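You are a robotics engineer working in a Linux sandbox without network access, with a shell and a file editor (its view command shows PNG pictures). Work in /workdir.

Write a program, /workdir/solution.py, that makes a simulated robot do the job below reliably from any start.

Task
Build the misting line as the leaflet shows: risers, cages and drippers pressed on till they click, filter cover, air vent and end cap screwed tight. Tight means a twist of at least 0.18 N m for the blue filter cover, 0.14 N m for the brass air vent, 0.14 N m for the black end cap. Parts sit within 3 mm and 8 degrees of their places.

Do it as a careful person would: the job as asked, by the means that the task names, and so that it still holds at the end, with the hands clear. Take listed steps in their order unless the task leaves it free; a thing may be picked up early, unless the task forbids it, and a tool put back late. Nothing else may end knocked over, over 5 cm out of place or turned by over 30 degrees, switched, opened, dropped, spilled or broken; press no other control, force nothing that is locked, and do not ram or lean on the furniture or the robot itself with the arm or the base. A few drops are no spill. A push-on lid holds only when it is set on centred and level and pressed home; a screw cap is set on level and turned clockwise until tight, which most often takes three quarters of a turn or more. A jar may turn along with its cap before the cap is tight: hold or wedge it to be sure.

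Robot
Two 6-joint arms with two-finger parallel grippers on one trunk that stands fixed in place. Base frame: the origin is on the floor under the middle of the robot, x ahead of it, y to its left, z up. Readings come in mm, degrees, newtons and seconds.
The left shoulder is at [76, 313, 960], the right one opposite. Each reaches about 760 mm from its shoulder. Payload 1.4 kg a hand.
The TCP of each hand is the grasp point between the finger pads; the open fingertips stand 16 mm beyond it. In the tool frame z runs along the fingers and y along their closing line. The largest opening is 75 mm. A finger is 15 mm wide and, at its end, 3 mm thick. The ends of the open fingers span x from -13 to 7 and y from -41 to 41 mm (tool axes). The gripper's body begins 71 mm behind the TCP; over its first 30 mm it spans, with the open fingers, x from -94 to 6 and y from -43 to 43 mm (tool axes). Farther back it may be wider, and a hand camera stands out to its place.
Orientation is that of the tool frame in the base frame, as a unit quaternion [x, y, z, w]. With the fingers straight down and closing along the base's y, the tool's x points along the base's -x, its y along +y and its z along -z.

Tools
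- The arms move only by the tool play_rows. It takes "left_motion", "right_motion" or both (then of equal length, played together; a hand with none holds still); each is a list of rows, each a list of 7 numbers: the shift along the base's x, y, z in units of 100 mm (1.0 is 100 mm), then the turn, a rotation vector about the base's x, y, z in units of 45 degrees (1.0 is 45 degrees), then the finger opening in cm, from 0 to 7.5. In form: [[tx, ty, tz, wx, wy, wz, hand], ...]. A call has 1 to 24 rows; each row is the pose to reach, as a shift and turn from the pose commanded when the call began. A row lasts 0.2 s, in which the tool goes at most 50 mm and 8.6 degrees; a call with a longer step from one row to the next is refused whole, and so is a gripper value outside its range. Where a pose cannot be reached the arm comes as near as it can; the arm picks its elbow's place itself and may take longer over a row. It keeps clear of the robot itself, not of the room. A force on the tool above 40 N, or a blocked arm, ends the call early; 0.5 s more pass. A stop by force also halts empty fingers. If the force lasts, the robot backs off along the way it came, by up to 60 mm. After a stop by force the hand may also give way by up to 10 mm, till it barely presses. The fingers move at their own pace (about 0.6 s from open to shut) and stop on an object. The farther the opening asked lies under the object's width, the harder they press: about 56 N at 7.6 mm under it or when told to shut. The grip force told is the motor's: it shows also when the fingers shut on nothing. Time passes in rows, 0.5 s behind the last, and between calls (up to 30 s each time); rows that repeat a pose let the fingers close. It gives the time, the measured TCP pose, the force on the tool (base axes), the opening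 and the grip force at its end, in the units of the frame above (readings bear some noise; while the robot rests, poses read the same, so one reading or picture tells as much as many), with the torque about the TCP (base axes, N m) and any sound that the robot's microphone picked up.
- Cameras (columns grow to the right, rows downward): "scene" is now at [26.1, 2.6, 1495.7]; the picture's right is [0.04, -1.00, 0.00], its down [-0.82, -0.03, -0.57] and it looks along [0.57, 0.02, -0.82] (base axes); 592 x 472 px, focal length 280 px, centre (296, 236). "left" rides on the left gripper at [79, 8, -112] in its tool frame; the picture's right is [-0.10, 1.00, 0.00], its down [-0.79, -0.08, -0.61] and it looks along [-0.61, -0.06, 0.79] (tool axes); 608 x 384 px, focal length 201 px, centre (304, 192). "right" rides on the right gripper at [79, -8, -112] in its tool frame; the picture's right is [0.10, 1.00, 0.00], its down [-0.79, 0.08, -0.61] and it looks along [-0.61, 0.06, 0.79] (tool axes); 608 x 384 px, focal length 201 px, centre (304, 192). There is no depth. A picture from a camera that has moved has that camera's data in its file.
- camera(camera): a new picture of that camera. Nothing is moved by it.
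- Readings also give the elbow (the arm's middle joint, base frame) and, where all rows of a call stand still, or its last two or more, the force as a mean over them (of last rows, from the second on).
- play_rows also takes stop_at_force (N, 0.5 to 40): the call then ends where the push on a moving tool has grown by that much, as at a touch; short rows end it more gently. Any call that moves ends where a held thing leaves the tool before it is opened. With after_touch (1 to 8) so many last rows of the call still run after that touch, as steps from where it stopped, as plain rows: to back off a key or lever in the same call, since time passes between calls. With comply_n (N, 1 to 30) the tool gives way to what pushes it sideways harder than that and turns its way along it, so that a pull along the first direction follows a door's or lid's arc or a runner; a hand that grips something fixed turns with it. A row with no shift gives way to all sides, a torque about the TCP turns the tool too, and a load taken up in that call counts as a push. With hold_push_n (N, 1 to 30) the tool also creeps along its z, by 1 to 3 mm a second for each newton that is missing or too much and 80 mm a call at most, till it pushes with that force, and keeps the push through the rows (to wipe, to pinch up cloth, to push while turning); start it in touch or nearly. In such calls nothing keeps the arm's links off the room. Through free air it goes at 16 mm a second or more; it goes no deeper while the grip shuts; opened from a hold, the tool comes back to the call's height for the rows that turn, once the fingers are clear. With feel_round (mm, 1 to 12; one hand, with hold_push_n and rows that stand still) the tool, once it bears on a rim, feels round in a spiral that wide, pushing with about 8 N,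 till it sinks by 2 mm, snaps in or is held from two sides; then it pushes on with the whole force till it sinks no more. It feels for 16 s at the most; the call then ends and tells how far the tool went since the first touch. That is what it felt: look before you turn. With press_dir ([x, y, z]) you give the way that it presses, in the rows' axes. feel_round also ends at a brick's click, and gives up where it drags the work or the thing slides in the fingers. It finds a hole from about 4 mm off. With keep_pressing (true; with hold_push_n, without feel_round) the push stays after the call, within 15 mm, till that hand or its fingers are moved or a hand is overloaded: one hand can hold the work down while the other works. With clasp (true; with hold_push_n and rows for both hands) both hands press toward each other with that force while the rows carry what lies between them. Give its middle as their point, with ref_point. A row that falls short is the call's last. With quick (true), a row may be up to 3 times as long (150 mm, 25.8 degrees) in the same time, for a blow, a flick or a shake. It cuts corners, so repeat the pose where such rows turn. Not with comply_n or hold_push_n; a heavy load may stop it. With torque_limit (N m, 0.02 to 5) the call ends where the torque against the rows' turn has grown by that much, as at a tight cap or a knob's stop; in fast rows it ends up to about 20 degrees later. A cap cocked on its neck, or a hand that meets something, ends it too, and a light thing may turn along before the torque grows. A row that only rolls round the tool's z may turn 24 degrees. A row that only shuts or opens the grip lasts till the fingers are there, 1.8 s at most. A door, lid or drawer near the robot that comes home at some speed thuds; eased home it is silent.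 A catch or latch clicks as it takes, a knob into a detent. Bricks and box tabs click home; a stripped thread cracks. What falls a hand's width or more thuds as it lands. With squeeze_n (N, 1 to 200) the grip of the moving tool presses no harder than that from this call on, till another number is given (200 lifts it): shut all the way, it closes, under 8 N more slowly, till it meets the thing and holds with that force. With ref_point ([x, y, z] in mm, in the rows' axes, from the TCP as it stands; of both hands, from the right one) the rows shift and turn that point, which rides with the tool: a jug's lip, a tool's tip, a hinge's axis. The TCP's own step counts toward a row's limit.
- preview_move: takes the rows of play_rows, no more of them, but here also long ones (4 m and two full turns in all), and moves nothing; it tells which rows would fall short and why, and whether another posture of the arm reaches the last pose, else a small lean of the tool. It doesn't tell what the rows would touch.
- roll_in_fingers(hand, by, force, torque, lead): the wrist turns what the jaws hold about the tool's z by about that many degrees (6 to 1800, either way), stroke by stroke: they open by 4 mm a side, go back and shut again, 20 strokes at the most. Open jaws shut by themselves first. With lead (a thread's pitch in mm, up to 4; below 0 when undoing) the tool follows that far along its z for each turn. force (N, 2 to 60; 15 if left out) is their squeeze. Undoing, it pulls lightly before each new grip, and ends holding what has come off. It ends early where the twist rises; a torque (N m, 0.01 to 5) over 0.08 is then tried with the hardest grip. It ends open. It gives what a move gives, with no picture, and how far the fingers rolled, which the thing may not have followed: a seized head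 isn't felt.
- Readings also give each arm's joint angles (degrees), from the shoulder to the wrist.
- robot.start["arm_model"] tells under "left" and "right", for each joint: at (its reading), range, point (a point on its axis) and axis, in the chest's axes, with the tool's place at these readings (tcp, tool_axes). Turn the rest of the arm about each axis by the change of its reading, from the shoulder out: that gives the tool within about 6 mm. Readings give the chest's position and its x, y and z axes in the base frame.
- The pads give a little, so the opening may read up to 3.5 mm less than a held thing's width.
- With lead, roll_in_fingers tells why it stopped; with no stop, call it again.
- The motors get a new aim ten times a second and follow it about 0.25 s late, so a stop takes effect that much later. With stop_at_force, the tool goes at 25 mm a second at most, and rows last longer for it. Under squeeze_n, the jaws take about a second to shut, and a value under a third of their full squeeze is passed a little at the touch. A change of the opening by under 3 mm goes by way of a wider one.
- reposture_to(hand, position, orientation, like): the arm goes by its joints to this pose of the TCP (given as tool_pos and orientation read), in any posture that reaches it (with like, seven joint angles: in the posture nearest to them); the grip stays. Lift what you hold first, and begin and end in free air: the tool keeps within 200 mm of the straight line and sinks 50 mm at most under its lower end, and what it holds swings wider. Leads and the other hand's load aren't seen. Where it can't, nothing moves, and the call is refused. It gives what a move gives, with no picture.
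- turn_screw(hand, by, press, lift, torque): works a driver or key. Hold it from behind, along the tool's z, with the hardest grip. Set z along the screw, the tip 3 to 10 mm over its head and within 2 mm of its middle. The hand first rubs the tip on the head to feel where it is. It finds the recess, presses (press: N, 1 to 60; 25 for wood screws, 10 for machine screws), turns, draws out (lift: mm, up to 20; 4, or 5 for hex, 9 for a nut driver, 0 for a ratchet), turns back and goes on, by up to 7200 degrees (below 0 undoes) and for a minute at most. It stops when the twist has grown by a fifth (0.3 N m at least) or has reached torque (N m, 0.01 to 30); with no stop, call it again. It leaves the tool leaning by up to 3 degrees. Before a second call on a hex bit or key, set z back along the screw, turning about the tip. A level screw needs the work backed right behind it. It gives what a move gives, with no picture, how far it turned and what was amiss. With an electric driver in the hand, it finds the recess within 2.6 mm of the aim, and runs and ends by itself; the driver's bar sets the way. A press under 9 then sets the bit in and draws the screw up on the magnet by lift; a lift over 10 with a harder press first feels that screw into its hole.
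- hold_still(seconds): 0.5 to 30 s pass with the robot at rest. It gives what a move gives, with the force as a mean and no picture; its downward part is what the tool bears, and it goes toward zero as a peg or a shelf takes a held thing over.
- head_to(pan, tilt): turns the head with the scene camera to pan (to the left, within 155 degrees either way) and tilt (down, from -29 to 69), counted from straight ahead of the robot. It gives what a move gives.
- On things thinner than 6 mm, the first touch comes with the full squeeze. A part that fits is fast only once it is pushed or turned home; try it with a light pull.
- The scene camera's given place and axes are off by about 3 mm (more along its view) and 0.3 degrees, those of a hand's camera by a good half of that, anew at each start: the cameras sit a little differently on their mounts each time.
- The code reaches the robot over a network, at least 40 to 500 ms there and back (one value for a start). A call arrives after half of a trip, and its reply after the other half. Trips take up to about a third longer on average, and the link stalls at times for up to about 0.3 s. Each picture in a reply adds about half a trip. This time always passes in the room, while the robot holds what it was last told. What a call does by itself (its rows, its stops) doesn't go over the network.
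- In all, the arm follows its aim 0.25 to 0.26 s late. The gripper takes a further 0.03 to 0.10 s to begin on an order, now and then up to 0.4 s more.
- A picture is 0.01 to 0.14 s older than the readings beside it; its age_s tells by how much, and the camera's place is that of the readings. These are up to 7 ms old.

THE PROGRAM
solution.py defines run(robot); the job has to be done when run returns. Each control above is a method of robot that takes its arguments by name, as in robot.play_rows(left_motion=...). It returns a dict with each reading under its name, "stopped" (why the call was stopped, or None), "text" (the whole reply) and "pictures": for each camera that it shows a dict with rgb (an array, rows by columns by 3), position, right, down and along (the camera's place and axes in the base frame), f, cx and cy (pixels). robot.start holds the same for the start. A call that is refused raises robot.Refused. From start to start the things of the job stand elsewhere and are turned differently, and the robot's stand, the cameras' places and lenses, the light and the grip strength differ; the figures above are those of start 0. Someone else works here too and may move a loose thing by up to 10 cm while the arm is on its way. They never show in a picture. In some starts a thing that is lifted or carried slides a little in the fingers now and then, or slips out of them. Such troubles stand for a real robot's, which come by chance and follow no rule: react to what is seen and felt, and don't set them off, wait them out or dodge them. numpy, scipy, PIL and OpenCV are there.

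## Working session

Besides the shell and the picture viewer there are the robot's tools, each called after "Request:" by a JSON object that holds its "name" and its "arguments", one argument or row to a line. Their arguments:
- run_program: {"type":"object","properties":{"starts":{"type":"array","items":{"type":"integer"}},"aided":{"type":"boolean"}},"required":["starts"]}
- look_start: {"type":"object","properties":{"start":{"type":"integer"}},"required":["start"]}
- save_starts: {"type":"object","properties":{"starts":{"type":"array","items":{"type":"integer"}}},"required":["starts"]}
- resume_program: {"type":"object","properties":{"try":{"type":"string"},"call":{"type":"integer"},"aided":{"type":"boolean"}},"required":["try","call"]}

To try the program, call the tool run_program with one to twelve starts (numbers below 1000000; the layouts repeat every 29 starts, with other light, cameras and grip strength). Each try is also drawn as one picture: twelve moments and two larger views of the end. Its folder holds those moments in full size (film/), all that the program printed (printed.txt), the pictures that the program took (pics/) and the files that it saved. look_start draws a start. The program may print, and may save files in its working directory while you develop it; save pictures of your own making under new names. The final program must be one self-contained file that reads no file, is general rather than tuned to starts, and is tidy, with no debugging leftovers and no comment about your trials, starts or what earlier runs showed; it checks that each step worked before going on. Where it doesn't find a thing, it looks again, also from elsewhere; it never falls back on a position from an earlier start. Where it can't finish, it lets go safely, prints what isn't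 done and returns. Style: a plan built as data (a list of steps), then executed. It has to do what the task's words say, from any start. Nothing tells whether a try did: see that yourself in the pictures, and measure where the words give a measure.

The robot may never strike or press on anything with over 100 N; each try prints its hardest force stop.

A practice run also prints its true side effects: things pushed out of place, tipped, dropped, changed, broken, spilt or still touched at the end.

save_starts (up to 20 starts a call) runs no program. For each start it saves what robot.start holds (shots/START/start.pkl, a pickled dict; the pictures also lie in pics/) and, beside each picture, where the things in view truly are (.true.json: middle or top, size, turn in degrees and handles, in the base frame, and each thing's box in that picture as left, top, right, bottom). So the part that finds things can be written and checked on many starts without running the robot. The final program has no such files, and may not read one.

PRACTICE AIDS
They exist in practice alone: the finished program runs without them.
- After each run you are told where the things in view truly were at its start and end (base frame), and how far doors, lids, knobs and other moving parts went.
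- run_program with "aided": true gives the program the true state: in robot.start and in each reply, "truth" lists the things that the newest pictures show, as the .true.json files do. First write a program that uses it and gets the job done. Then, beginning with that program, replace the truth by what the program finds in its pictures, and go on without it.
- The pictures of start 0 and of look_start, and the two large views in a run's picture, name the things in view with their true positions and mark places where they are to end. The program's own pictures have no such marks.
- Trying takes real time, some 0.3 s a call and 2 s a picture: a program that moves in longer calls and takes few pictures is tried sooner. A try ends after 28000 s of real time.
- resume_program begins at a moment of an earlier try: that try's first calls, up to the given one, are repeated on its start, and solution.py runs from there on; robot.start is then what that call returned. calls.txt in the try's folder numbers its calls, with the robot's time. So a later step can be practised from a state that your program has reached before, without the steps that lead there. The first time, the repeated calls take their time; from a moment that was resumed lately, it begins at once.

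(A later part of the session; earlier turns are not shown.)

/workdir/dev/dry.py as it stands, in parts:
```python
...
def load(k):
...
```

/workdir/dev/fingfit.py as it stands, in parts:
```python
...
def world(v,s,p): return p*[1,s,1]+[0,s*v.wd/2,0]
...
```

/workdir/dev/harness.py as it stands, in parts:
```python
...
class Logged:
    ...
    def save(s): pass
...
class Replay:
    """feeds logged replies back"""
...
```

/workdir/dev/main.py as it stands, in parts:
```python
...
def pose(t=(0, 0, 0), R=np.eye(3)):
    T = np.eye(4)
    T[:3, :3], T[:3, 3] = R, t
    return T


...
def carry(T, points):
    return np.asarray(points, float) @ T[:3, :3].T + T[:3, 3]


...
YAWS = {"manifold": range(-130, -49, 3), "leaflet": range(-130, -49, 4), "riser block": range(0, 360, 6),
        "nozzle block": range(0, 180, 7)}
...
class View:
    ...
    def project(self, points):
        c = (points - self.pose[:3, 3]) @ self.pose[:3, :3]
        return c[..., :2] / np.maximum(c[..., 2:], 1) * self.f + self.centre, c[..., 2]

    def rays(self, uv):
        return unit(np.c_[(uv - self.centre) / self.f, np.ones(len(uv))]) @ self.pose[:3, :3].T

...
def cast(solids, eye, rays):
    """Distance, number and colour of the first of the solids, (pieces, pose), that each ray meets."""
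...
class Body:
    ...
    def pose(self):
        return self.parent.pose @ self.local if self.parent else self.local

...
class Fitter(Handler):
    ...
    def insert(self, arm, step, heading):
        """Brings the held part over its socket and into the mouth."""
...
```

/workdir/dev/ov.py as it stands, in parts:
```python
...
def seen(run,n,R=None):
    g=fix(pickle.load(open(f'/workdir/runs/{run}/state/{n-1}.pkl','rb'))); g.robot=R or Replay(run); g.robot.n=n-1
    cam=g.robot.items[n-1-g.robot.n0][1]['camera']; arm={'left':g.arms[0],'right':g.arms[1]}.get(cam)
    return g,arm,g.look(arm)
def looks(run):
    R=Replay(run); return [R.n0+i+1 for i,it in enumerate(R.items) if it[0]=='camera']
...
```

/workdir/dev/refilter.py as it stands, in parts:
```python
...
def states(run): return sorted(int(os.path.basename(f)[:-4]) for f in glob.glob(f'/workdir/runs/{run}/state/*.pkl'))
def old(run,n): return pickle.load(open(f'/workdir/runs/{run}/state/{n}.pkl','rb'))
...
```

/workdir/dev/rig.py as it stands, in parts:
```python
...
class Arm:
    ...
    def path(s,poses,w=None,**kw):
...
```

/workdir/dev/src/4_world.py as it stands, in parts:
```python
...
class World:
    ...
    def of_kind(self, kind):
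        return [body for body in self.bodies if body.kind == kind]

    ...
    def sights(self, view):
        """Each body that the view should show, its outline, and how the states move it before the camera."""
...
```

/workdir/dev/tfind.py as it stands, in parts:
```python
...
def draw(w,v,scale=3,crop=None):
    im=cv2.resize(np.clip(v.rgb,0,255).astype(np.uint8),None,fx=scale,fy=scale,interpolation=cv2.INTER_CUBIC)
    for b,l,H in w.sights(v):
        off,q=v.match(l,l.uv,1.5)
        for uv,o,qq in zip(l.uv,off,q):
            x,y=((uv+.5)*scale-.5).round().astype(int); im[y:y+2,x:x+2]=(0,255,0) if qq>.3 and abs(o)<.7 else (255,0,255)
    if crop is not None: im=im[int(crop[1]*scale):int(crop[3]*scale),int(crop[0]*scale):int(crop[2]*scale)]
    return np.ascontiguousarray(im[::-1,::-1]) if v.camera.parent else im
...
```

```bash
cd /workdir/dev; cat harness.py; cat ov.py; cat summ.py; cat refilter.py; cat dry.py; cat par.sh; cat rep.py
```

```text
"""dev only: logs calls, saves states"""
import sys,pickle,time,os,traceback,re
sys.path.insert(0,'/workdir/dev')
import numpy as np
np.set_printoptions(suppress=True,linewidth=200,precision=2,legacy='1.25')
import main
class Logged:
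    def __init__(s,robot,n=0): s.r=robot; s.start=robot.start; s.Refused=robot.Refused; s.n=n; s.n0=n; s.last=robot.start; s.f=open('log.pkl','wb'); s.add((s.start,None,n))
    def add(s,x): pickle.dump(x,s.f); s.f.flush()
    def __getattr__(s,name):
        def f(**kw):
            s.n+=1
            try: rep=getattr(s.r,name)(**kw)
            except s.Refused as e: print('REFUSED',name,e); s.add((name,kw,None)); raise
            s.add((name,kw,rep))
            if 't' in rep: s.last=rep
            return rep
        return f
    def save(s): pass
def loadlog(run):
    f=open(f'/workdir/runs/{run}/log.pkl','rb'); st,items,n0=pickle.load(f)
    if items is None:
        items=[]
        try:
            while 1: items.append(pickle.load(f))
        except (EOFError,pickle.UnpicklingError): pass
    return st,items,n0
def snapshot(obj,tag=''):
    r=obj.robot; obj.robot=None; os.makedirs('state',exist_ok=True)
    try: pickle.dump(obj,open(f'state/{r.n}.pkl','wb'))
    finally: obj.robot=r
    if tag is not None: print(f'## state {r.n} {tag} t={r.last["t"]}')
def restore(robot,run,n):
    obj=pickle.load(open(f'/workdir/runs/{run}/state/{n}.pkl','rb')); obj.robot=Logged(robot,n); return obj
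KEYS=('t:','left_','right_','chest','head pan','left joints','right joints','taken')
def extra(rep): return " | ".join(l for l in rep["text"].split("\n") if l and not l.startswith(KEYS+("stops so far","stopped in")))
class Replay:
    """feeds logged replies back"""
    class Refused(Exception): pass
    class End(Exception): pass
    def __init__(s,run,n=None):
        s.start,s.items,s.n0=loadlog(run); s.n=s.n0 if n is None else n; s.last=s.start
    def __getattr__(s,name):
        def f(**kw):
            if s.n-s.n0>=len(s.items): raise s.End()
            nm,k,rep=s.items[s.n-s.n0]; s.n+=1
            if nm!=name or k.get('camera')!=kw.get('camera'): raise s.End(f'diverged at {s.n}: {nm} vs {name}')
            if 't' in rep: s.last=rep
            return rep
        return f
"""ov.py RUN half n n n : overlays of looks (call numbers), centred on the fingertips"""
import sys; sys.path.insert(0,'/workdir/dev')
from drive import *
from tfind import draw
from PIL import Image
def seen(run,n,R=None):
    g=fix(pickle.load(open(f'/workdir/runs/{run}/state/{n-1}.pkl','rb'))); g.robot=R or Replay(run); g.robot.n=n-1
    cam=g.robot.items[n-1-g.robot.n0][1]['camera']; arm={'left':g.arms[0],'right':g.arms[1]}.get(cam)
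    return g,arm,g.look(arm)
def looks(run):
    R=Replay(run); return [R.n0+i+1 for i,it in enumerate(R.items) if it[0]=='camera']
if __name__=='__main__':
    batch,half=sys.argv[1],int(sys.argv[2]); ims=[]; run=None; size=260
    for a in sys.argv[3:]:
        st,_,n=a.rpartition(':'); n=int(n)
        if st: run=f'{batch}_start{st}'; R=Replay(run)
        g,arm,v=seen(run,n,R)
        c=v.project(carry(arm.pose,PINCH)[None])[0][0] if arm else np.array([296,236.]); h=half
        c=np.clip(c,h,v.corner-h) if h<190 else np.array([304,192]); sc=size/2/h
        crop=[c[0]-h,max(c[1]-h,0),c[0]+h,c[1]+h]
        raw=cv2.resize(np.clip(v.rgb,0,255).astype(np.uint8),None,fx=sc,fy=sc,interpolation=cv2.INTER_CUBIC)[int(crop[1]*sc):int(crop[3]*sc),int(crop[0]*sc):int(crop[2]*sc)]
        if arm: raw=raw[::-1,::-1]
        pair=[cv2.resize(np.ascontiguousarray(i),(size,size)) for i in(raw,draw(g.world,v,sc,crop))]
        cv2.putText(pair[0],a,(3,14),0,.5,(255,255,0)); ims.append(np.hstack(pair))
        print(a,' '.join(f'{b.kind}{"*"*b.held}:{b.score:.2f}' for b in g.world.bodies if b.score is not None and (not arm or np.linalg.norm(b.pose[:3,3]-arm.pose[:3,3])<h+45)))
    while len(ims)%3: ims.append(0*ims[0])
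    Image.fromarray(np.vstack([np.hstack(ims[i:i+3]) for i in range(0,len(ims),3)])).save('/workdir/tmp/a.png')
"""summ.py NNN : one line for each try of a batch"""
import sys,glob,re
for d in sorted(glob.glob(f'/workdir/runs/{sys.argv[1]}_*'),key=lambda d:int(d.split('start')[1])):
    try: L=open(d+'/log.txt').read().split('\n')
    except OSError: continue
    out=[]; 
    for l in L:
        if l.startswith('## ') and not l.startswith('## end state'): nm=l[3:].split(' state')[0]; out.append([''.join(w[0] if i==0 and len(nm.split())>1 and w!='dripper' else w[:3] for i,w in enumerate(nm.split())),0,[]])
        elif ' rim ' in l: out[-1][1]+=1
        elif ' trouble ' in l: out[-1][2].append(l.split(']')[0].strip()+'] '+l.split('what=')[1].replace('the ','')[:48])
        elif ' LOST ' in l: out[-1][2].append('LOST')
        elif 'Error' in l or 'main.Trouble' in l: out and out[-1][2].append(l[:80])
    end=[l for l in L if l.startswith('##')][-1:] 
    print(d.split('/')[-1],len(out),'|',' '.join(f'{n}'+(f'*{r}' if r else '')+(str(t).replace("'",'') if t else '') for n,r,t in out if r or t),'|',end and end[0][3:])
"""runs the filter anew over a log (same calls), with the current code. refilter.py RUN"""
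from harness import *
from main import *
import glob
def states(run): return sorted(int(os.path.basename(f)[:-4]) for f in glob.glob(f'/workdir/runs/{run}/state/*.pkl'))
def old(run,n): return pickle.load(open(f'/workdir/runs/{run}/state/{n}.pkl','rb'))
def renew(g):
    g.__class__=Fitter; g.heard=''
    for b in g.world.members:
        if isinstance(b,Body):
            if b.kind in SHAPES: b.pieces=SHAPES[b.kind]
            if b.slack is not None and np.ndim(b.slack)==1: b.slack=np.diag(b.slack**2)
    for a in g.arms:
        a.lead=np.zeros(6); a.fingers.pieces,a.rest=hand_shape(a.width)
        if a.load: a.hold(a.load,a.load.local)
    return g
def refilter(run,upto=10**9,on_look=None,say=print):
    R=Replay(run); S=states(run)
    if R.n0==0: g=Fitter(R)
    else: g=renew(old(run,S[0])); g.robot=R; R.n=S[0]
    w=g.world; opening={a.side:0 if a.load else 75 for a in g.arms}; first=True
    while R.n-R.n0<len(R.items) and R.n<upto:
        nm,kw,rep=R.items[R.n-R.n0]
        if rep is None: R.n+=1; continue
        if nm=='camera':
            arm={'left':g.arms[0],'right':g.arms[1]}.get(kw['camera']); before=arm and arm.load and arm.load.local; j={b:b.jumps for b in w.bodies}
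            v=g.look(arm)
            if R.n<=17: g.recognise(v)
            if arm and arm.load: p=arm.load; d=gap(before,p.local); say(f'{R.n} held {p.kind} {p.score or 0:.2f}',(d[:3]@before[:3,:3]).round(1),np.degrees(d[3:]@before[:3,:3])[:2].round(1),'JUMP'*(p.jumps>j[p]))
            J=[b.kind for b in w.bodies if b.jumps>j[b] and b.parent not in g.arms]
            if J and R.n>17: say(R.n,'   jumped',J)
            if on_look: on_look(g,arm,v)
        elif nm=='head_to': g.turn_head(**kw)
        else:
            side=kw.get('hand') or('left' if 'left_motion' in kw else 'right'); arm=g.arms[side=='right']; T=arm.pose
            g.call(nm,**kw); o=kw[side+'_motion'][-1][6]*10 if nm=='play_rows' else opening[side]
            if o==0 and opening[side]>0:
                d,p=min(((np.linalg.norm(carry(b.pose,UP*GRIPS[b.kind][0])-carry(T,PINCH)),b) for b in w.bodies if b.known and b.kind in GRIPS),key=lambda x:x[0])
                if d<14 and not p.fitted and arm.width>5:
                    if p.parent and not p.parent.fitted and p.parent is not w.line: p.parent.loosen(spread(1.5,0,0,1))
                    arm.hold(p,inverse(T)@p.pose); first=True
            if arm.load and arm.width<5: p=arm.load; arm.load=None; p.parent=p.local=None
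            if arm.load and ('hold_push_n' in kw and first):
                p=arm.load; first=False
                for st in PLAN:
                    if st.kind==p.kind:
                        for h in ([w.line] if st.host=='manifold' else [b for b in w.bodies if b.fitted and b.known and b.kind==next(s.kind for s in PLAN if s.name==st.host)]):
                            e=carry(inverse(h.pose),p.pose[:3,3])-[st.x,0,st.seat]
                            if np.hypot(*e[:2])<12: p.dest=(h,st)
                if hasattr(p,'dest'): h,st=p.dest; say(R.n,'   pushed',p.kind,(carry(inverse(h.pose),p.pose[:3,3])-[st.x,0,st.seat]).round(1),rep.get('heard',''))
            if o>0 and arm.load:
                p=arm.load; arm.load=None
                if hasattr(p,'dest'): h,st=p.dest; p.put(h,pose((st.x,0,st.seat)),spread(.2,1.5,.7),spread(2,5,5)); p.fitted=True
                else: p.put(None,pose([*p.pose[:2,3],TABLE]),STANDING)
            opening[side]=o
    return g
if __name__=='__main__':
    for run in sys.argv[1:]:
        run,_,upto=run.partition(':'); sc={}
        def on(g,arm,v):
            for b in g.world.bodies:
                if b.score is not None and arm and np.linalg.norm(b.pose[:3,3]-v.pose[:3,3])<(260 if b.kind!='manifold' else 900): sc.setdefault(b.kind+'*'*(b is arm.load),[]).append(b.score)
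        refilter(run,int(upto or 10**9),on); print(run,' '.join(f'{k}:{np.median(v):.2f}/{np.percentile(v,15):.2f}' for k,v in sorted(sc.items())))
"""kinematic dry run of the plan on offline worlds"""
import sys; sys.path.insert(0,'/workdir/dev')
from harness import *
from main import *
ELB=[]
class Dry(Fitter):
    def setq(s,arm,q): arm.q=q; arm.reading=arm.chain.forward(q)[0]; arm.refresh()
    def follow(s,arm,path,opening=None,lead=0,bearing=0,**o):
        if path is None: raise Trouble('out of reach')
        if opening is not None: arm.width=arm.opening=opening
        for q in path:
            pts=carry(arm.pose_at(q),hand_points(round(arm.width))); r=s.world.room(pts,[arm.load,s.cur]).min()
            s.least=min(s.least,r); s.wide=(min(s.wide[0],pts[pts[:,2]<TABLE+150,1].min(initial=0)),max(s.wide[1],pts[pts[:,2]<TABLE+150,1].max(initial=0)))
        s.setq(arm,path[-1]); return {'stopped':None}
    def look(s,arm=None):
        for b in s.world.bodies: b.score=.8
    def recognise(s,v): pass
    def relax(s,arm): pass
    def settle(s,arm,t,*a,**k): s.move(arm,t() if callable(t) else t)
    def grip(s,arm,o,sq=None): arm.opening=o; arm.width=o or GRIPS[s.cur.kind][1]-1.4
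    def push(s,arm,q,f): s.setq(arm,q); s.heard='snap'
    def pick(s,way):
        s.cur=way.part; s.txt+=f' {way.arm.side[0]}{way.tilt/DEG:.0f}'; 
        for h,at in((way.start,way.part.pose[:3,3]),(way.end,s.socket(s.step,0))):
            d=(h-way.arm.chain.heading(at))/DEG; s.txt+=f'{d:+.0f}' if abs(d)>1 else '.'
        if way.cost>1: s.txt+=f'${way.cost:.1f}'
        Fitter.pick(s,way); ELB.append(way.arm.q[2]/DEG)
    def open_on(s,arm,p): ELB.append(arm.q[2]/DEG); Fitter.open_on(s,arm,p)
    def screw(s,arm,step,cap):
        lo,hi=s.stroke(arm,cap,step,heading_of(arm.pose),tilt_of(arm.pose)); s.txt+=f'<{(hi-lo)/DEG:.0f}>'
def load(k):
    g=pickle.load(open(f'/workdir/tmp/worlds/{k}.pkl','rb')); g.__class__=Dry; w=g.world; g.parts={'manifold':w.line}; g.heard=''
    for b in w.bodies: b.pieces=SHAPES[b.kind]; b.home=None
    rng=np.random.default_rng(k)
    for kind,c,sd in (('cover',(660,340),(50,30)),('vent',(420,170),(25,30)),('end cap',(410,-90),(20,30)),('spinner',(410,40),(25,40)),('cage',(500,-250),(80,30))):
        for b in w.of_kind(kind):
            if b.known and kind=='end cap' and b.pose[0,3]>600: b.local=None
            while not b.known:
                p=np.r_[rng.normal(c,sd),TABLE]
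                if w.room(p[None]+[0,0,5],floor=False)[0]>29.9 and w.room(p[None]+[[20,0,5],[-20,0,5],[0,20,5],[0,-20,5]],floor=False).min()>20: b.put(None,pose(p),STANDING)
    if not w.bodies[1].known: w.bodies[1].put(None,w.line.pose@pose((170,210,0)),STANDING)
    return g
if __name__=='__main__':
  for k in map(int,sys.argv[1:]):
    g=load(k); out=[]; t0=time.time(); g.wide=(0,0); g.cur=None; g.least=30; slow=0
    for a in g.arms: g.park(a)
    for step in PLAN:
        g.step=step; g.txt=''; g.least=30; t1=time.time()
        try: g.fit(step)
        except Trouble as e:
            g.txt+=f' !!{e}!!'
            for a in g.arms:
                if a.load: a.load=None
                g.setq(a,a.angles(pose((320,420 if a.side=='left' else -420,1010),tool_axes(0,25*DEG))))
            p=next(b for b in g.world.of_kind(step.kind) if not b.fitted); p.put(g.parts[step.host],pose((step.x,0,step.seat)),STANDING); p.fitted=True; g.parts[step.name]=p
        slow=max(slow,time.time()-t1)
        if any(c in g.txt for c in '!$<') or g.txt.count(' ')>1 or g.least<-1.5: out.append(step.name+g.txt+(f' room {g.least:.1f}' if g.least<-1.5 else ''))
    print(k,f'{time.time()-t0:.0f}s/{slow:.0f}',np.round(g.wide),'elb',np.sort(ELB[-38:])[[0,3,10,19]].round(),' | '.join(out),flush=True)
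#!/bin/bash
# par.sh script a..b : runs the script on even and odd arguments in parallel
s=$1; shift; a=(); b=(); i=0
for x in "$@"; do if (( i++ % 2 )); then b+=($x); else a+=($x); fi; done
OMP_NUM_THREADS=1 python3 $s "${a[@]}" > /workdir/tmp/o1 2>&1 &
OMP_NUM_THREADS=1 python3 $s "${b[@]}" > /workdir/tmp/o2 2>&1; wait; cat /workdir/tmp/o1 /workdir/tmp/o2
"""usage in python: from rep import rep, between"""
import glob
def _f(old):
    hits=[f for f in sorted(glob.glob('/workdir/dev/src/*.py')) if old in open(f).read()]
    assert len(hits)==1 and open(hits[0]).read().count(old)==1,(hits,old[:70]); return hits[0]
def rep(old,new):
    f=_f(old); s=open(f).read(); open(f,'w').write(s.replace(old,new))
def between(a,b,new):
    f=_f(a); s=open(f).read(); i=s.index(a); j=s.index(b,i+len(a)) if b else len(s); open(f,'w').write(s[:i]+new+s[j:])
```

```bash
cd /workdir/dev; python3 summ.py 025; grep -n -A14 "## green nozzle" ../runs/025_start10/log.txt | head -40; python3 ov.py 025 110 10:605 613 3:759
```

```text
025_start2 4 | sea*2 cov*1 ecap[[265] grip on end cap is wrong, [284] right arm was stopped: stopped in row 4 (right h, [289] right arm was stopped: stopped in row 4 (right h, [294] right arm was stopped: stopped in row 4 (right h, [299] right arm was stopped: stopped in row 6 (right h, main.Trouble: the right arm was stopped: stopped in row 5 (right hand): the arm ] | end state 304 t=518.4 real=550 cpu=39
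025_start3 18 | dri2*2 bris[[685] grip on blue riser is wrong heard=snap] ynoz["[759] nozzle isnt where it was"] bnoz[[794] no way to bring a nozzle to its place, [794] no way to bring a nozzle to its place, [794] no way to bring a nozzle to its place, [794] no way to bring a nozzle to its place, [794] no way to bring a nozzle to its place] gspi["[800] spinner isnt between fingers", "[812] spinner isnt between fingers"] gcag*3 ycag["[946] cage isnt where it was heard=snap"] | end state 1013 t=1760.2 real=1853 cpu=156
025_start5 19 | cov*3 dri2*3 gspi*12["[893] spinner doesnt go in", "[927] spinner doesnt go home", "[950] spinner doesnt go home", "[974] spinner doesnt sit in its place heard=thud"] bspi[[1053] no way to bring a spinner to its place, [1053] no way to bring a spinner to its place, [1053] no way to bring a spinner to its place, [1053] no way to bring a spinner to its place, [1053] no way to bring a spinner to its place] ycag*2 bcag*1 | end state 1174 t=2200.2 real=2190 cpu=106
025_start7 16 | ecap*2[[232] out of reach] gspi*13["[879] spinner doesnt go in"] bspi*36["[970] spinner isnt between fingers", "[981] spinner isnt between fingers", "[1113] spinner doesnt go in", [1235] there is no place to put spinner down, [1337] there is no place to put spinner down, main.Trouble: there is no place to put the spinner down] | end state 1340 t=2295.2 real=2384 cpu=123
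025_start8 19 | sea*13["[45] seal doesnt go home", "[65] seal doesnt go home", "[92] seal doesnt go home", "[147] seal doesnt go home", "[224] seal doesnt go home"] cov*1 dri2*2 bspi["[1009] spinner isnt between fingers", "[1020] spinner isnt between fingers"] gcag*6 ycag*1 bcag*2 | end state 1234 t=2350.2 real=2337 cpu=91
025_start9 19 | sea*2["[25] seal isnt between fingers", "[38] seal isnt between fingers", "[49] seal isnt between fingers", "[94] seal doesnt go home"] cov*2 bris[[708] grip on blue riser is wrong heard=snap] gspi*60["[973] spinner doesnt go in", "[1110] spinner doesnt go in", "[1238] spinner doesnt go in", "[1365] spinner doesnt go in", "[1487] spinner doesnt go in"] yspi["[1495] spinner isnt between fingers"] bspi["[1544] spinner isnt between fingers"] ycag*13["[1742] cage doesnt go in"] bcag*4 | end state 1862 t=2781.0 real=2919 cpu=119
025_start10 16 | dri1*1 gnoz["[605] nozzle isnt where it was heard=snap", "[613] nozzle isnt where it was heard=snap", "[621] nozzle isnt where it was heard=snap", "[629] nozzle isnt where it was heard=snap", "[657] nozzle isnt where it was heard=snap"] ynoz["[660] nozzle isnt where it was heard=snap", "[688] nozzle isnt where it was heard=snap", "[691] nozzle isnt where it was heard=snap", "[721] nozzle isnt where it was heard=snap", "[724] nozzle isnt where it was heard=snap"] bnoz["[731] nozzle isnt where it was heard=snap", "[737] nozzle isnt where it was heard=snap", "[762] nozzle isnt where it was heard=snap", "[765] nozzle isnt where it was heard=snap", [777] no way to bring a nozzle to its place heard=snap] gcag*9 ycag*5 | end state 976 t=1750.7 real=1754 cpu=144
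025_start11 5 | sea*3 cov*1 ven[[466] out of reach, "[471] vent isnt where it was", [491] left arm was stopped: stopped in row 5 (left han, [496] left arm was stopped: stopped in row 4 (left han, [501] left arm was stopped: stopped in row 5 (left han, main.Trouble: the left arm was stopped: stopped in row 5 (left hand): the arm wa] | end state 506 t=885.8 real=962 cpu=46
172:## green nozzle state 599 t=1067.7 real=1141 cpu=57
173-  [602] way arm=left cost=0.10 angles=[45.0 -42.3 -19.7]
174-  [605] hover part=nozzle:0.18
175-  [605] trouble step=green nozzle what=the nozzle isn't where it was heard=snap
176-  [610] way arm=left cost=0.16 angles=[50.0 -45.2 -19.7]
177-  [613] hover part=nozzle:0.07
178-  [613] trouble step=green nozzle what=the nozzle isn't where it was heard=snap
179-  [618] way arm=left cost=0.10 angles=[45.0 -42.3 -19.7]
180-  [621] hover part=nozzle:0.14
181-  [621] trouble step=green nozzle what=the nozzle isn't where it was heard=snap
182-  [626] way arm=left cost=0.10 angles=[45.0 -42.3 -19.7]
183-  [629] hover part=nozzle:0.12
184-  [629] trouble step=green nozzle what=the nozzle isn't where it was heard=snap
185-  [653] way arm=left cost=0.10 angles=[45.0 -42.3 -19.7]
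186-  [657] hover part=nozzle:0.15 moved=[0 0 0]
10:605 cage:0.67 end cap:0.69 blue riser:0.70 dripper:0.63 dripper:0.58 nozzle:0.31 nozzle:0.09 nozzle:0.18
613 cage:0.63 end cap:0.71 dripper:0.82 dripper:0.81 nozzle:0.07 nozzle:0.11 nozzle:0.13
3:759 nozzle block:0.42 cage:0.57 cage:0.79 end cap:0.72 nozzle:0.00 nozzle:0.83
```

View /workdir/tmp/a.png

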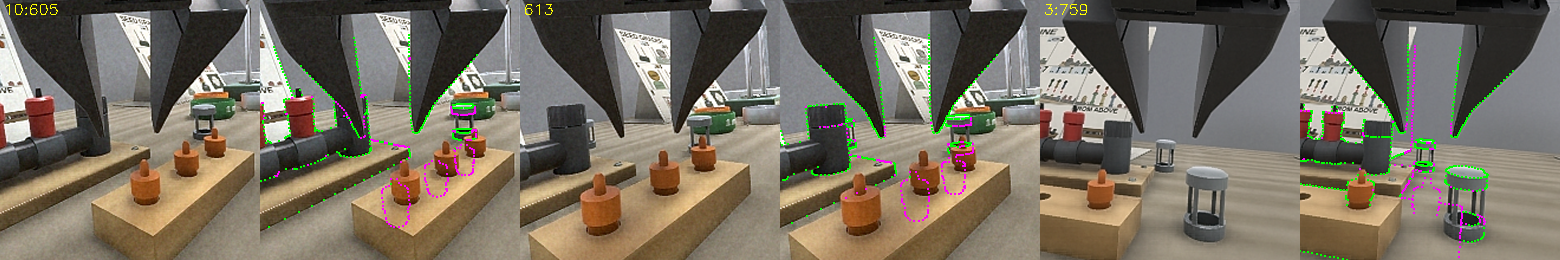

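```bash
cd /workdir/dev; cat > ../tmp/hist.py <<'E'
import sys; sys.path.insert(0,'/workdir/dev')
from harness import *
from main import *
from refilter import states,old
run=sys.argv[1]; kinds=sys.argv[2].split(','); last=None
for n in states(run):
    if n>int(sys.argv[3]): break
    g=old(run,n); out=[]
    for b in g.world.bodies:
        if b.kind in kinds:
            out.append(f"{b.kind[:3]}{'^' if b.parent else ''}{'' if b.sure else '?'}"+(str(b.pose[:3,3].round(0).astype(int))+(f'{np.degrees(np.arctan2(b.pose[1,0],b.pose[0,0])):.0f}' if b.kind in YAWS else '') if b.known else '-')+(f':{b.score:.2f}' if b.score is not None else ''))
    s=' '.join(out)
    key=[ (b.known,b.sure,b.parent is None, tuple((b.pose[:3,3]/6).round()) if b.known else 0) for b in g.world.bodies if b.kind in kinds]
    if key!=last: print(n,s)
    last=key
E
for s in 10 3 8; do echo == $s; python3 ../tmp/hist.py 025_start$s "nozzle,nozzle block" 800 | head -14; done; grep -h -i -E "nozzle" ../runs/025_start10/*.txt | grep -v trouble | grep -v "^##" | head -5; ls ../runs/025_start10 | head -20
```

```text
== 10
3 noz- noz^- noz^- noz^-
5 noz[ 507 -157  740]89 noz^[ 506 -200  754] noz^[ 507 -157  754] noz^[ 508 -114  754]
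7 noz[ 509 -156  740]88:0.84 noz^[ 508 -199  754]:0.86 noz^[ 509 -156  754]:0.80 noz^[ 510 -113  754]:0.80
442 noz[535  92 740]85:0.29 noz^[532  49 754] noz^[535  92 754] noz^[539 135 754]:0.84
449 noz[536  93 740]85:0.94 noz^[532  50 754] noz^[536  93 754]:0.27 noz^[540 135 754]:0.11
482 noz[535  95 740]85:0.91 noz^?[532  52 754]:0.27 noz^?[535  95 754]:0.12 noz^?[540 138 754]:0.09
511 noz[535  95 740]84:0.74 noz?-:0.06 noz?-:0.01 noz?-:0.04
519 noz[535  92 740]84:0.77 noz?- noz?- noz?-
604 noz[535  90 740]85:0.08 noz?[ 521 -209  740] noz?[ 522 -165  740] noz?[ 522 -121  740]
609 noz[535  90 740]85 noz?-:0.31 noz?-:0.09 noz?-:0.18
612 noz[535  90 740]85:0.07 noz?[ 521 -165  740] noz?[ 521 -209  740] noz?[ 521 -208  740]
617 noz[535  90 740]85 noz?-:0.07 noz?-:0.11 noz?-:0.13
620 noz[535  91 740]85:0.07 noz?- noz?[ 522 -120  740] noz?[ 521 -164  740]
625 noz[535  91 740]85 noz?- noz?-:0.14 noz?-:0.09
== 3
3 noz- noz^- noz^- noz^-
5 noz[ 509 -197  740]87 noz^[ 506 -241  754] noz^[ 509 -197  754] noz^[ 511 -154  754]
7 noz[ 510 -197  740]86:0.75 noz^[ 507 -240  754]:0.79 noz^[ 510 -197  754]:0.80 noz^[ 514 -154  754]:0.84
16 noz[ 510 -198  740]86:0.33 noz^[ 507 -241  754] noz^[ 510 -198  754]:0.68 noz^[ 514 -155  754]:0.83
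46 noz[ 509 -198  740]86 noz^[ 506 -241  754] noz^[ 510 -198  754] noz^[ 513 -155  754]
542 noz?[ 509 -198  740]86:0.15 noz^[ 505 -241  754] noz^[ 509 -198  754] noz^[ 512 -155  754]:0.72
568 noz?- noz^- noz^- noz^-
619 noz[ 511 -155  740]86 noz^[ 508 -198  754] noz^[ 511 -155  754] noz^[ 515 -112  754]
646 noz[ 511 -155  740]86:0.39 noz^[ 508 -198  754]:0.74 noz^[ 512 -155  754]:0.73 noz^?[ 515 -112  754]:0.01
677 noz?[ 511 -155  740]86 noz^[ 508 -198  754] noz^[ 512 -155  754] noz^?[ 515 -112  754]
689 noz?- noz^- noz^- noz^?-
723 noz[ 506 -241  740]87 noz^[ 503 -284  754] noz^[ 506 -241  754] noz^?[ 508 -198  754]
731 noz[ 506 -241  740]86:0.42 noz^?[ 503 -284  754]:0.18 noz^[ 506 -241  754]:0.76 noz^[ 509 -198  754]:0.83
737 noz[ 506 -241  740]86:0.35 noz^?[ 503 -284  754]:0.01 noz^[ 506 -241  754]:0.50 noz^[ 508 -197  775]:0.63
== 8
3 noz- noz^- noz^- noz^-
5 noz[487 -91 740]89 noz^[ 486 -134  754] noz^[487 -91 754] noz^[488 -48 754]
14 noz[487 -91 740]89:0.56 noz^?[ 486 -134  754]:0.27 noz^[487 -91 754]:0.71 noz^[488 -48 754]:0.82
16 noz[487 -91 740]89:0.36 noz?- noz^[487 -91 754]:0.76 noz^[488 -48 754]:0.77
23 noz[487 -91 740]89:0.75 noz^[ 485 -134  754] noz^[487 -91 754]:0.84 noz^[488 -48 754]:0.71
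  [605] hover part=nozzle:0.18
  [613] hover part=nozzle:0.07
  [621] hover part=nozzle:0.14
  [629] hover part=nozzle:0.12
  [657] hover part=nozzle:0.15 moved=[0 0 0]
calls.txt
film
film.png
log.pkl
log.txt
pics
printed.txt
solution.py
state
```

```bash
cd /workdir/dev; cat tsurvey.py; cat tfind.py | head -70; ls ../shots/10 ../shots/10/pics; python3 -c "
import json
for s in (10,3,8):
    t=json.load(open(f'/workdir/shots/{s}/pics/000_scene.true.json'))
    print(s,[(x['name'],x.get('middle'),x.get('turn')) for x in (t if isinstance(t,list) else t['things']) if 'nozz' in x['name'].lower() or 'block' in x['name'].lower()])
"
```

```text
from harness import *
from tfind import *
run=sys.argv[1]; r=Replay(run); g=Rig(r); ims=[]; k=int(run.split('start')[1])%29
truth=[t for c in('scene','left','right') for t in json.load(open(f'/workdir/shots/{k}/pics/000_{c}.true.json'))['things']]
for nm,kw,rep in r.items:
    if nm=='camera':
        r.n+=0; t0=time.time(); v=g.look({'left':g.arms[0],'right':g.arms[1]}.get(kw['camera'])); t1=time.time()
        sc=' '.join(f'{b.kind[:3]}{b.score*100:.0f}' for b in g.world.bodies if b.score is not None)
        old=[b for b in g.world.bodies if b.known and not b.misses]
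        g.recognise(v); print(r.n,kw['camera'],f'{t1-t0:.1f}s {time.time()-t1:.1f}s',sc,'\n    new',[(b.kind,*b.pose[:2,3].round().astype(int),round(b.best,2)) for b in g.world.bodies if b.known and b not in old and b.parent is None],'missing',[b.kind for b in g.world.bodies if not b.known])
        ims.append(draw(g.world,v,2)[100:768,:1184] if kw['camera']!='scene' else draw(g.world,v,2)[50:718,:1184])
    elif nm=='head_to': g.turn_head(**kw)
    else: g.call(nm,**kw)
if len(ims)%2: ims.append(0*ims[0])
im=Image.fromarray(np.vstack([np.hstack(ims[i:i+2]) for i in range(0,len(ims),2)])); im.resize((im.width*3//4,im.height*3//4),Image.LANCZOS).save('/workdir/tmp/a.png')
import sys,pickle,json,time
from main import *
from PIL import Image
np.set_printoptions(suppress=True,linewidth=160,precision=2)
KINDS=["manifold","leaflet","riser block","nozzle block","seal stand","seal","green riser","yellow riser","blue riser"]+["dripper"]*2+["nozzle"]*3+["cover","vent","screen","end cap"]+["cage"]*3+["spinner"]*3
NAMES={'seal':'rubber seal','screen':'filter screen','cover':'blue filter cover','vent':'brass air vent','end cap':'black end cap','dripper':'red dripper','nozzle':'orange nozzle','spinner':'white spinner','cage':'grey cage'}
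def draw(w,v,scale=3,crop=None):
    im=cv2.resize(np.clip(v.rgb,0,255).astype(np.uint8),None,fx=scale,fy=scale,interpolation=cv2.INTER_CUBIC)
    for b,l,H in w.sights(v):
        off,q=v.match(l,l.uv,1.5)
        for uv,o,qq in zip(l.uv,off,q):
            x,y=((uv+.5)*scale-.5).round().astype(int); im[y:y+2,x:x+2]=(0,255,0) if qq>.3 and abs(o)<.7 else (255,0,255)
    if crop is not None: im=im[int(crop[1]*scale):int(crop[3]*scale),int(crop[0]*scale):int(crop[2]*scale)]
    return np.ascontiguousarray(im[::-1,::-1]) if v.camera.parent else im
def compare(w,truth):
    out=[]
    for b in w.bodies:
        ts=[t for t in truth if t['name']==NAMES.get(b.kind,b.kind)]
        if not b.known: out.append(f'{b.kind}:NONE'); continue
        if not ts: continue
        d=min(np.linalg.norm(b.pose[:2,3]-t['centre'][:2]) for t in ts)
        if d>(9 if b.kind!="leaflet" else 20): out.append(f"{b.kind}:{d:.0f}({b.score or 0:.2f},{getattr(b,'best',0):.2f})")
    return ' '.join(out)
if __name__=='__main__':
    ims=[]
    for k in map(int,sys.argv[1:]):
        st=pickle.load(open(f'/workdir/shots/{k}/start.pkl','rb')); t0=time.time()
        truth=[t for c in('scene','left','right') for t in json.load(open(f'/workdir/shots/{k}/pics/000_{c}.true.json'))['things']]
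        w=World(); L,R=Arm(w,st,'left'),Arm(w,st,'right'); head=Body(w,'camera'); head.put(None,picture_pose(st['pictures']['scene']),spread(2,3,.3,.3))
        v=View(st['pictures']['scene'],head)
        for b in w.bodies:
            if b.parent is None: w.find(v,b)
        t1=time.time(); w.observe(v)
        print(k,f'{t1-t0:.1f}s {time.time()-t1:.1f}s',w.line.pose[:2,3] if w.line.known else None,compare(w,truth),"|"," ".join(f"{b.best:.2f}" for b in w.bodies[:15]))
        c=v.project(np.array([[560,0,760.]]))[0][0]; ims.append(draw(w,v,3,[c[0]-145,c[1]-100,c[0]-145+290,c[1]+50])[:449,:869])
    if len(ims)%2==0: Image.fromarray(np.vstack([np.hstack(ims[i:i+2]) for i in range(0,min(len(ims),6),2)])).save('/workdir/tmp/a.png')
../shots/10:
pics
start.pkl

../shots/10/pics:
000_left.json
000_left.png
000_left.true.json
000_right.json
000_right.png
000_right.true.json
000_scene.json
000_scene.png
000_scene.true.json
10 [('orange nozzle', None, None), ('orange nozzle', None, None), ('orange nozzle', None, None)]
3 [('orange nozzle', None, None), ('orange nozzle', None, None), ('orange nozzle', None, None)]
8 [('orange nozzle', None, None), ('orange nozzle', None, None), ('orange nozzle', None, None)]
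```

```bash
cd /workdir/dev; cat > ../tmp/hist2.py <<'E'
import sys; sys.path.insert(0,'/workdir/dev')
from harness import *
from main import *
from refilter import states,old
from ov import looks
run=sys.argv[1]; kinds=sys.argv[2].split(','); S=states(run); out=[]
for n in looks(run):
    if n>int(sys.argv[3]): break
    m=next((s for s in S if s>=n),None)
    if m is None: break
    g=old(run,m)
    sc=[f'{b.score*100:.0f}' if b.score is not None else '-' for b in g.world.bodies if b.kind in kinds]
    if any(s!='-' for s in sc): out.append(f"{n}:"+'/'.join(sc))
print(' '.join(out))
E
python3 ../tmp/hist2.py 025_start10 "nozzle,nozzle block" 450; python3 ../tmp/hist2.py 025_start3 "nozzle,nozzle block" 600; python3 ../tmp/hist2.py 025_start10 "riser block" 650
```

```text
6:84/86/80/80 10:91/87/86/81 13:67/84/84/79 15:43/81/83/82 17:60/-/82/80 20:90/58/78/82 24:87/54/66/81 29:90/59/66/80 197:85/86/76/- 202:77/78/-/- 206:79/73/79/- 212:30/-/-/- 221:35/-/-/81 225:81/75/88/82 230:46/86/-/- 234:80/74/83/85 254:80/79/83/80 281:81/76/81/82 289:72/70/87/88 293:88/48/68/79 297:80/63/63/59 302:81/54/66/62 437:29/-/-/84 443:94/-/27/11 450:94/26/24/30
6:75/79/80/84 8:67/-/-/- 10:84/81/-/- 13:51/84/91/91 15:33/-/68/83 17:62/-/84/75 127:64/71/-/77 240:84/90/77/86 246:78/73/-/- 249:84/89/77/79 256:25/-/-/- 264:28/-/-/- 268:35/80/81/80 273:31/84/-/- 277:37/75/86/80 300:33/77/77/75 326:32/74/86/80 353:87/70/86/80 357:85/52/61/74 364:85/55/75/81 537:15/-/-/72 543:66/-/-/73 546:28/-/-/78
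6:79 8:78 10:82 13:80 15:57 17:81 20:80 24:91 29:92 32:31 35:42 42:57 46:44 49:78 57:89 64:81 78:32 121:33 197:93 202:86 206:93 209:52 212:48 221:55 225:89 234:89 254:89 281:89 289:85 293:88 297:93 302:84 315:64 319:27 324:63 328:35 346:33 367:27 390:31 413:31 437:91 443:90 450:90 453:30 456:39 473:31 476:76 483:87 487:88 490:41 493:74 503:50 507:71 512:70 517:72 536:70 542:78 548:78 570:67 576:77 579:75 582:39 587:36 599:41 602:68 605:40 610:67 618:68 621:43 626:67 629:46 634:68 636:71 638:68 640:73 642:74 644:79 650:36
```

```bash
cd /workdir/dev; cat > ../tmp/ovb.py <<'E'
"""ovb.py BATCH kind half start:n ... overlays centred on a body"""
import sys; sys.path.insert(0,'/workdir/dev')
from ov import *
batch,kind,half=sys.argv[1],sys.argv[2],int(sys.argv[3]); ims=[]; size=260
for a in sys.argv[4:]:
    st,_,n=a.rpartition(':'); n=int(n)
    if st: run=f'{batch}_start{st}'; R=Replay(run)
    g,arm,v=seen(run,n,R); b=g.world.of_kind(kind)[0]
    c=v.project(carry(b.pose,UP*15)[None])[0][0]; h=half; c=np.clip(c,h,v.corner-h); sc=size/2/h
    crop=[c[0]-h,c[1]-h,c[0]+h,c[1]+h]
    raw=cv2.resize(np.clip(v.rgb,0,255).astype(np.uint8),None,fx=sc,fy=sc,interpolation=cv2.INTER_CUBIC)[int(crop[1]*sc):int(crop[3]*sc),int(crop[0]*sc):int(crop[2]*sc)]
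    if arm: raw=raw[::-1,::-1]
    pair=[cv2.resize(np.ascontiguousarray(i),(size,size)) for i in(raw,draw(g.world,v,sc,crop))]
    ln=[l for bb,l,H in g.world.sights(v) if bb is b]
    cv2.putText(pair[0],f'{a} {b.score or 0:.2f} n={len(ln[0].uv) if ln else 0}',(3,14),0,.5,(255,255,0)); ims.append(np.hstack(pair))
while len(ims)%3: ims.append(0*ims[0])
Image.fromarray(np.vstack([np.hstack(ims[i:i+3]) for i in range(0,len(ims),3)])).save('/workdir/tmp/a.png')
E
python3 ../tmp/ovb.py 025 "nozzle block" 75 10:212 230 437 3:15 256 273 326 537 546
```

```text
(no output)
```

View /workdir/tmp/a.png

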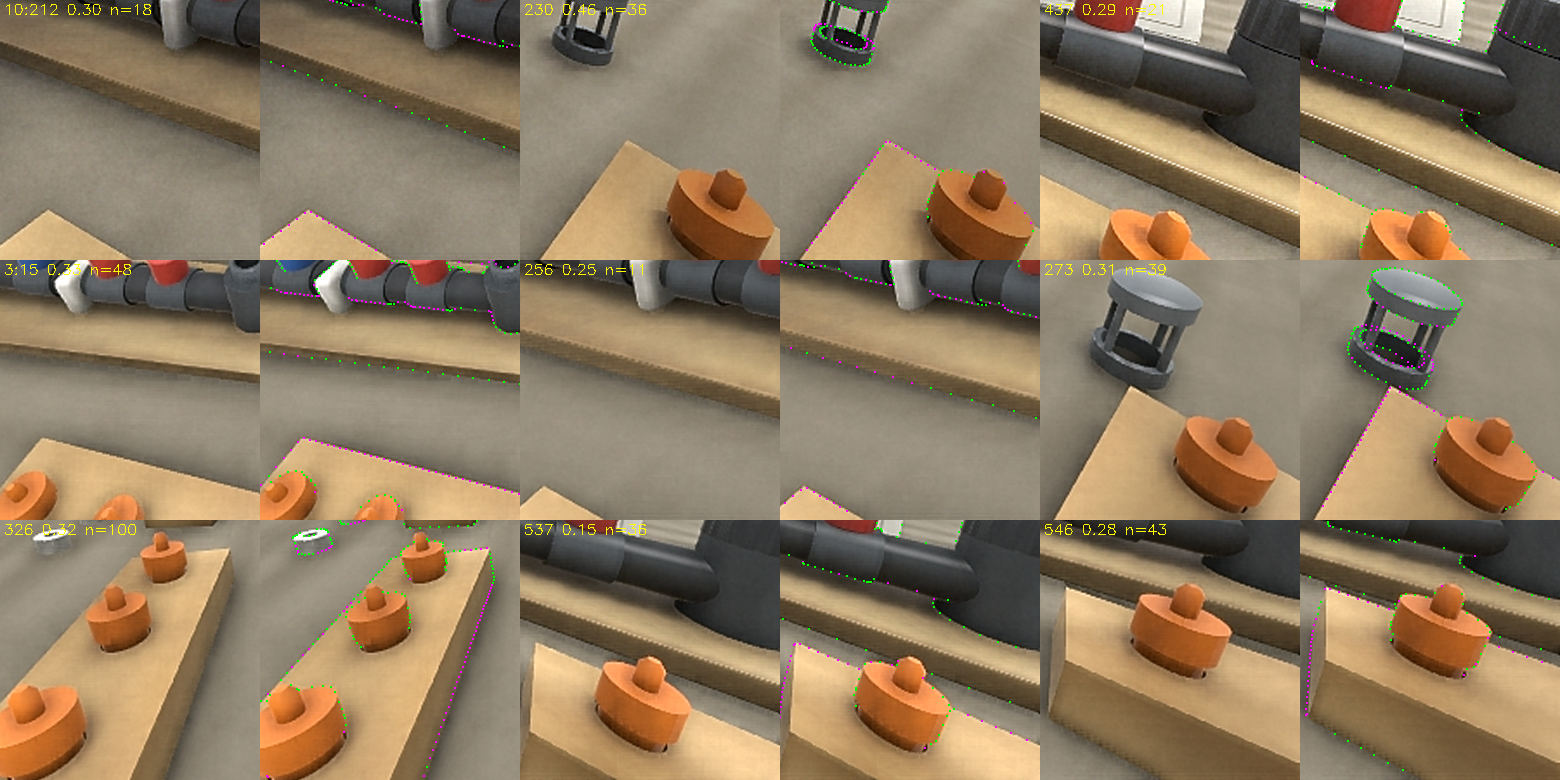

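```bash
cd /workdir/dev; cat > tcol.py <<'E'
"""tcol.py RUN.. : measured colours of model faces"""
from ov import *
import collections
D=collections.defaultdict(list)
for run in sys.argv[1:]:
    R=Replay(run); L=looks(run)
    for n in L[2::3]:
        if not os.path.exists(f'/workdir/runs/{run}/state/{n-1}.pkl'): continue
        g,arm,v=seen(run,n,R)
        if not arm: continue
        bodies,solids=g.world.solids(); uv=np.mgrid[0:608:2,0:384:2].transpose(2,1,0).reshape(-1,2)
        depth,who,rgb=cast(solids,v.pose[:3,3],v.rays(uv)); who=who.reshape(192,304); rgb=rgb.reshape(192,304,3); depth=depth.reshape(192,304)
        obs=v.rgb[::2,::2]
        for i,b in enumerate(bodies):
            if b.kind in('fingers','leaflet') or b.score is None or b.score<.25: continue
            m=(who==i)&(depth<260)
            if m.sum()<30: continue
            tones=np.round(rgb/4).astype(int); key=tones@[10000,100,1]
            for k in np.unique(key[m]):
                mm=cv2.erode((m&(key==k)).astype(np.uint8),np.ones((2,2)))>0
                if mm.sum()>=8: D[b.kind+'*'*b.held,tuple((np.median(rgb[mm],0)/8).round().astype(int)*8)].append(np.median(obs[mm],0))
for (k,t),x in sorted(D.items()):
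    if len(x)>=6: x=np.array(x); print(f'{k:14s}',t,len(x),'med',np.median(x,0).round().astype(int),'lum10/90',np.percentile(x.mean(1),[10,90]).round().astype(int),'ratio',round(np.median(x.mean(1))/np.mean(t),2))
E
OMP_NUM_THREADS=1 python3 tcol.py 025_start3 025_start9 > ../tmp/o1 & OMP_NUM_THREADS=1 python3 tcol.py 025_start10 025_start5 > ../tmp/o2; wait; grep -E "block|spinner|seal|cage|nozzle|end cap" ../tmp/o1; echo; grep -E "block|spinner|seal|cage|nozzle|end cap" ../tmp/o2
```

```text
cage           (48, 48, 48) 18 med [41 43 44] lum10/90 [36 53] ratio 0.89
cage           (88, 96, 96) 32 med [85 87 89] lum10/90 [ 67 111] ratio 0.92
cage           (104, 104, 104) 40 med [95 98 99] lum10/90 [ 81 115] ratio 0.93
cage           (128, 128, 136) 16 med [109 112 117] lum10/90 [ 72 127] ratio 0.85
cage           (152, 160, 160) 25 med [147 158 162] lum10/90 [120 190] ratio 0.99
cage           (160, 168, 168) 33 med [170 177 184] lum10/90 [158 201] ratio 1.07
cage*          (48, 48, 48) 7 med [44 46 45] lum10/90 [39 50] ratio 0.95
cage*          (88, 96, 96) 11 med [105 109 110] lum10/90 [ 97 113] ratio 1.15
cage*          (104, 104, 104) 11 med [78 80 80] lum10/90 [75 90] ratio 0.76
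end cap        (40, 40, 40) 26 med [53 53 54] lum10/90 [45 60] ratio 1.33
end cap        (72, 72, 72) 10 med [94 95 96] lum10/90 [ 80 103] ratio 1.32
end cap*       (40, 40, 40) 6 med [68 69 70] lum10/90 [41 94] ratio 1.72
nozzle         (152, 88, 40) 90 med [152  85  36] lum10/90 [ 66 103] ratio 0.97
nozzle         (160, 88, 40) 18 med [149  83  38] lum10/90 [ 76 106] ratio 0.95
nozzle         (184, 104, 48) 7 med [218 130  59] lum10/90 [ 99 152] ratio 1.21
nozzle         (216, 120, 48) 28 med [218 132  78] lum10/90 [119 162] ratio 1.1
nozzle block   (136, 104, 72) 27 med [101  79  51] lum10/90 [ 64 107] ratio 0.74
nozzle block   (184, 144, 96) 23 med [210 177 127] lum10/90 [140 205] ratio 1.22
nozzle*        (152, 88, 40) 7 med [116  66  31] lum10/90 [63 86] ratio 0.76
riser block    (136, 104, 72) 47 med [118  95  62] lum10/90 [ 82 108] ratio 0.88
riser block    (184, 144, 96) 45 med [208 173 128] lum10/90 [151 192] ratio 1.2
seal           (128, 48, 40) 23 med [108  52  45] lum10/90 [60 80] ratio 0.96
seal           (176, 72, 56) 12 med [142  72  60] lum10/90 [ 40 118] ratio 0.91
seal stand     (72, 56, 40) 7 med [172 139 102] lum10/90 [129 154] ratio 2.45
seal stand     (136, 104, 72) 9 med [100  79  50] lum10/90 [72 85] ratio 0.73
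seal stand     (184, 144, 96) 10 med [199 164 117] lum10/90 [151 171] ratio 1.13
spinner        (56, 56, 48) 7 med [80 81 75] lum10/90 [72 90] ratio 1.47
spinner        (176, 176, 176) 88 med [127 127 119] lum10/90 [101 182] ratio 0.71
spinner        (248, 240, 240) 36 med [262 257 254] lum10/90 [231 271] ratio 1.06

cage           (48, 48, 48) 16 med [35 36 36] lum10/90 [29 44] ratio 0.74
cage           (88, 96, 96) 30 med [76 78 78] lum10/90 [ 62 108] ratio 0.83
cage           (104, 104, 104) 34 med [92 94 92] lum10/90 [ 76 107] ratio 0.89
cage           (128, 128, 136) 11 med [95 97 98] lum10/90 [ 77 107] ratio 0.74
cage           (152, 160, 160) 20 med [147 152 154] lum10/90 [122 187] ratio 0.96
cage           (160, 168, 168) 27 med [170 175 181] lum10/90 [154 192] ratio 1.06
cage*          (48, 48, 48) 8 med [40 42 44] lum10/90 [39 47] ratio 0.87
cage*          (88, 96, 96) 9 med [102 105 105] lum10/90 [ 85 114] ratio 1.11
cage*          (104, 104, 104) 8 med [80 83 81] lum10/90 [63 93] ratio 0.78
end cap        (40, 40, 40) 26 med [49 50 50] lum10/90 [45 55] ratio 1.25
end cap        (72, 72, 72) 16 med [84 86 88] lum10/90 [ 77 115] ratio 1.2
end cap*       (40, 40, 40) 6 med [58 58 58] lum10/90 [39 78] ratio 1.45
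nozzle         (152, 88, 40) 76 med [159  86  36] lum10/90 [ 73 106] ratio 1.0
nozzle         (216, 120, 48) 38 med [209 131  76] lum10/90 [116 157] ratio 1.1
nozzle block   (136, 104, 72) 17 med [113  89  57] lum10/90 [ 69 110] ratio 0.83
nozzle block   (184, 144, 96) 24 med [207 172 125] lum10/90 [138 183] ratio 1.18
riser block    (136, 104, 72) 38 med [119  94  59] lum10/90 [ 79 108] ratio 0.87
riser block    (184, 144, 96) 43 med [206 171 121] lum10/90 [119 189] ratio 1.18
seal           (128, 48, 40) 25 med [113  50  42] lum10/90 [61 75] ratio 0.95
seal           (176, 72, 56) 16 med [124  66  56] lum10/90 [ 36 108] ratio 0.82
seal stand     (64, 56, 32) 8 med [170 138  98] lum10/90 [116 141] ratio 2.67
seal stand     (72, 56, 40) 9 med [163 134 100] lum10/90 [110 142] ratio 2.36
seal stand     (136, 104, 72) 10 med [109  86  54] lum10/90 [74 87] ratio 0.8
seal stand     (184, 144, 96) 10 med [188 157 115] lum10/90 [134 163] ratio 1.08
spinner        (176, 176, 176) 35 med [132 130 124] lum10/90 [106 160] ratio 0.73
spinner        (248, 240, 240) 22 med [263 266 265] lum10/90 [215 288] ratio 1.09/workdir/dev/tcol.py:18: RuntimeWarning: invalid value encountered in cast
  tones=np.round(rgb/4).astype(int); key=tones@[10000,100,1]
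/workdir/dev/tcol.py:18: RuntimeWarning: invalid value encountered in cast
  tones=np.round(rgb/4).astype(int); key=tones@[10000,100,1]
```

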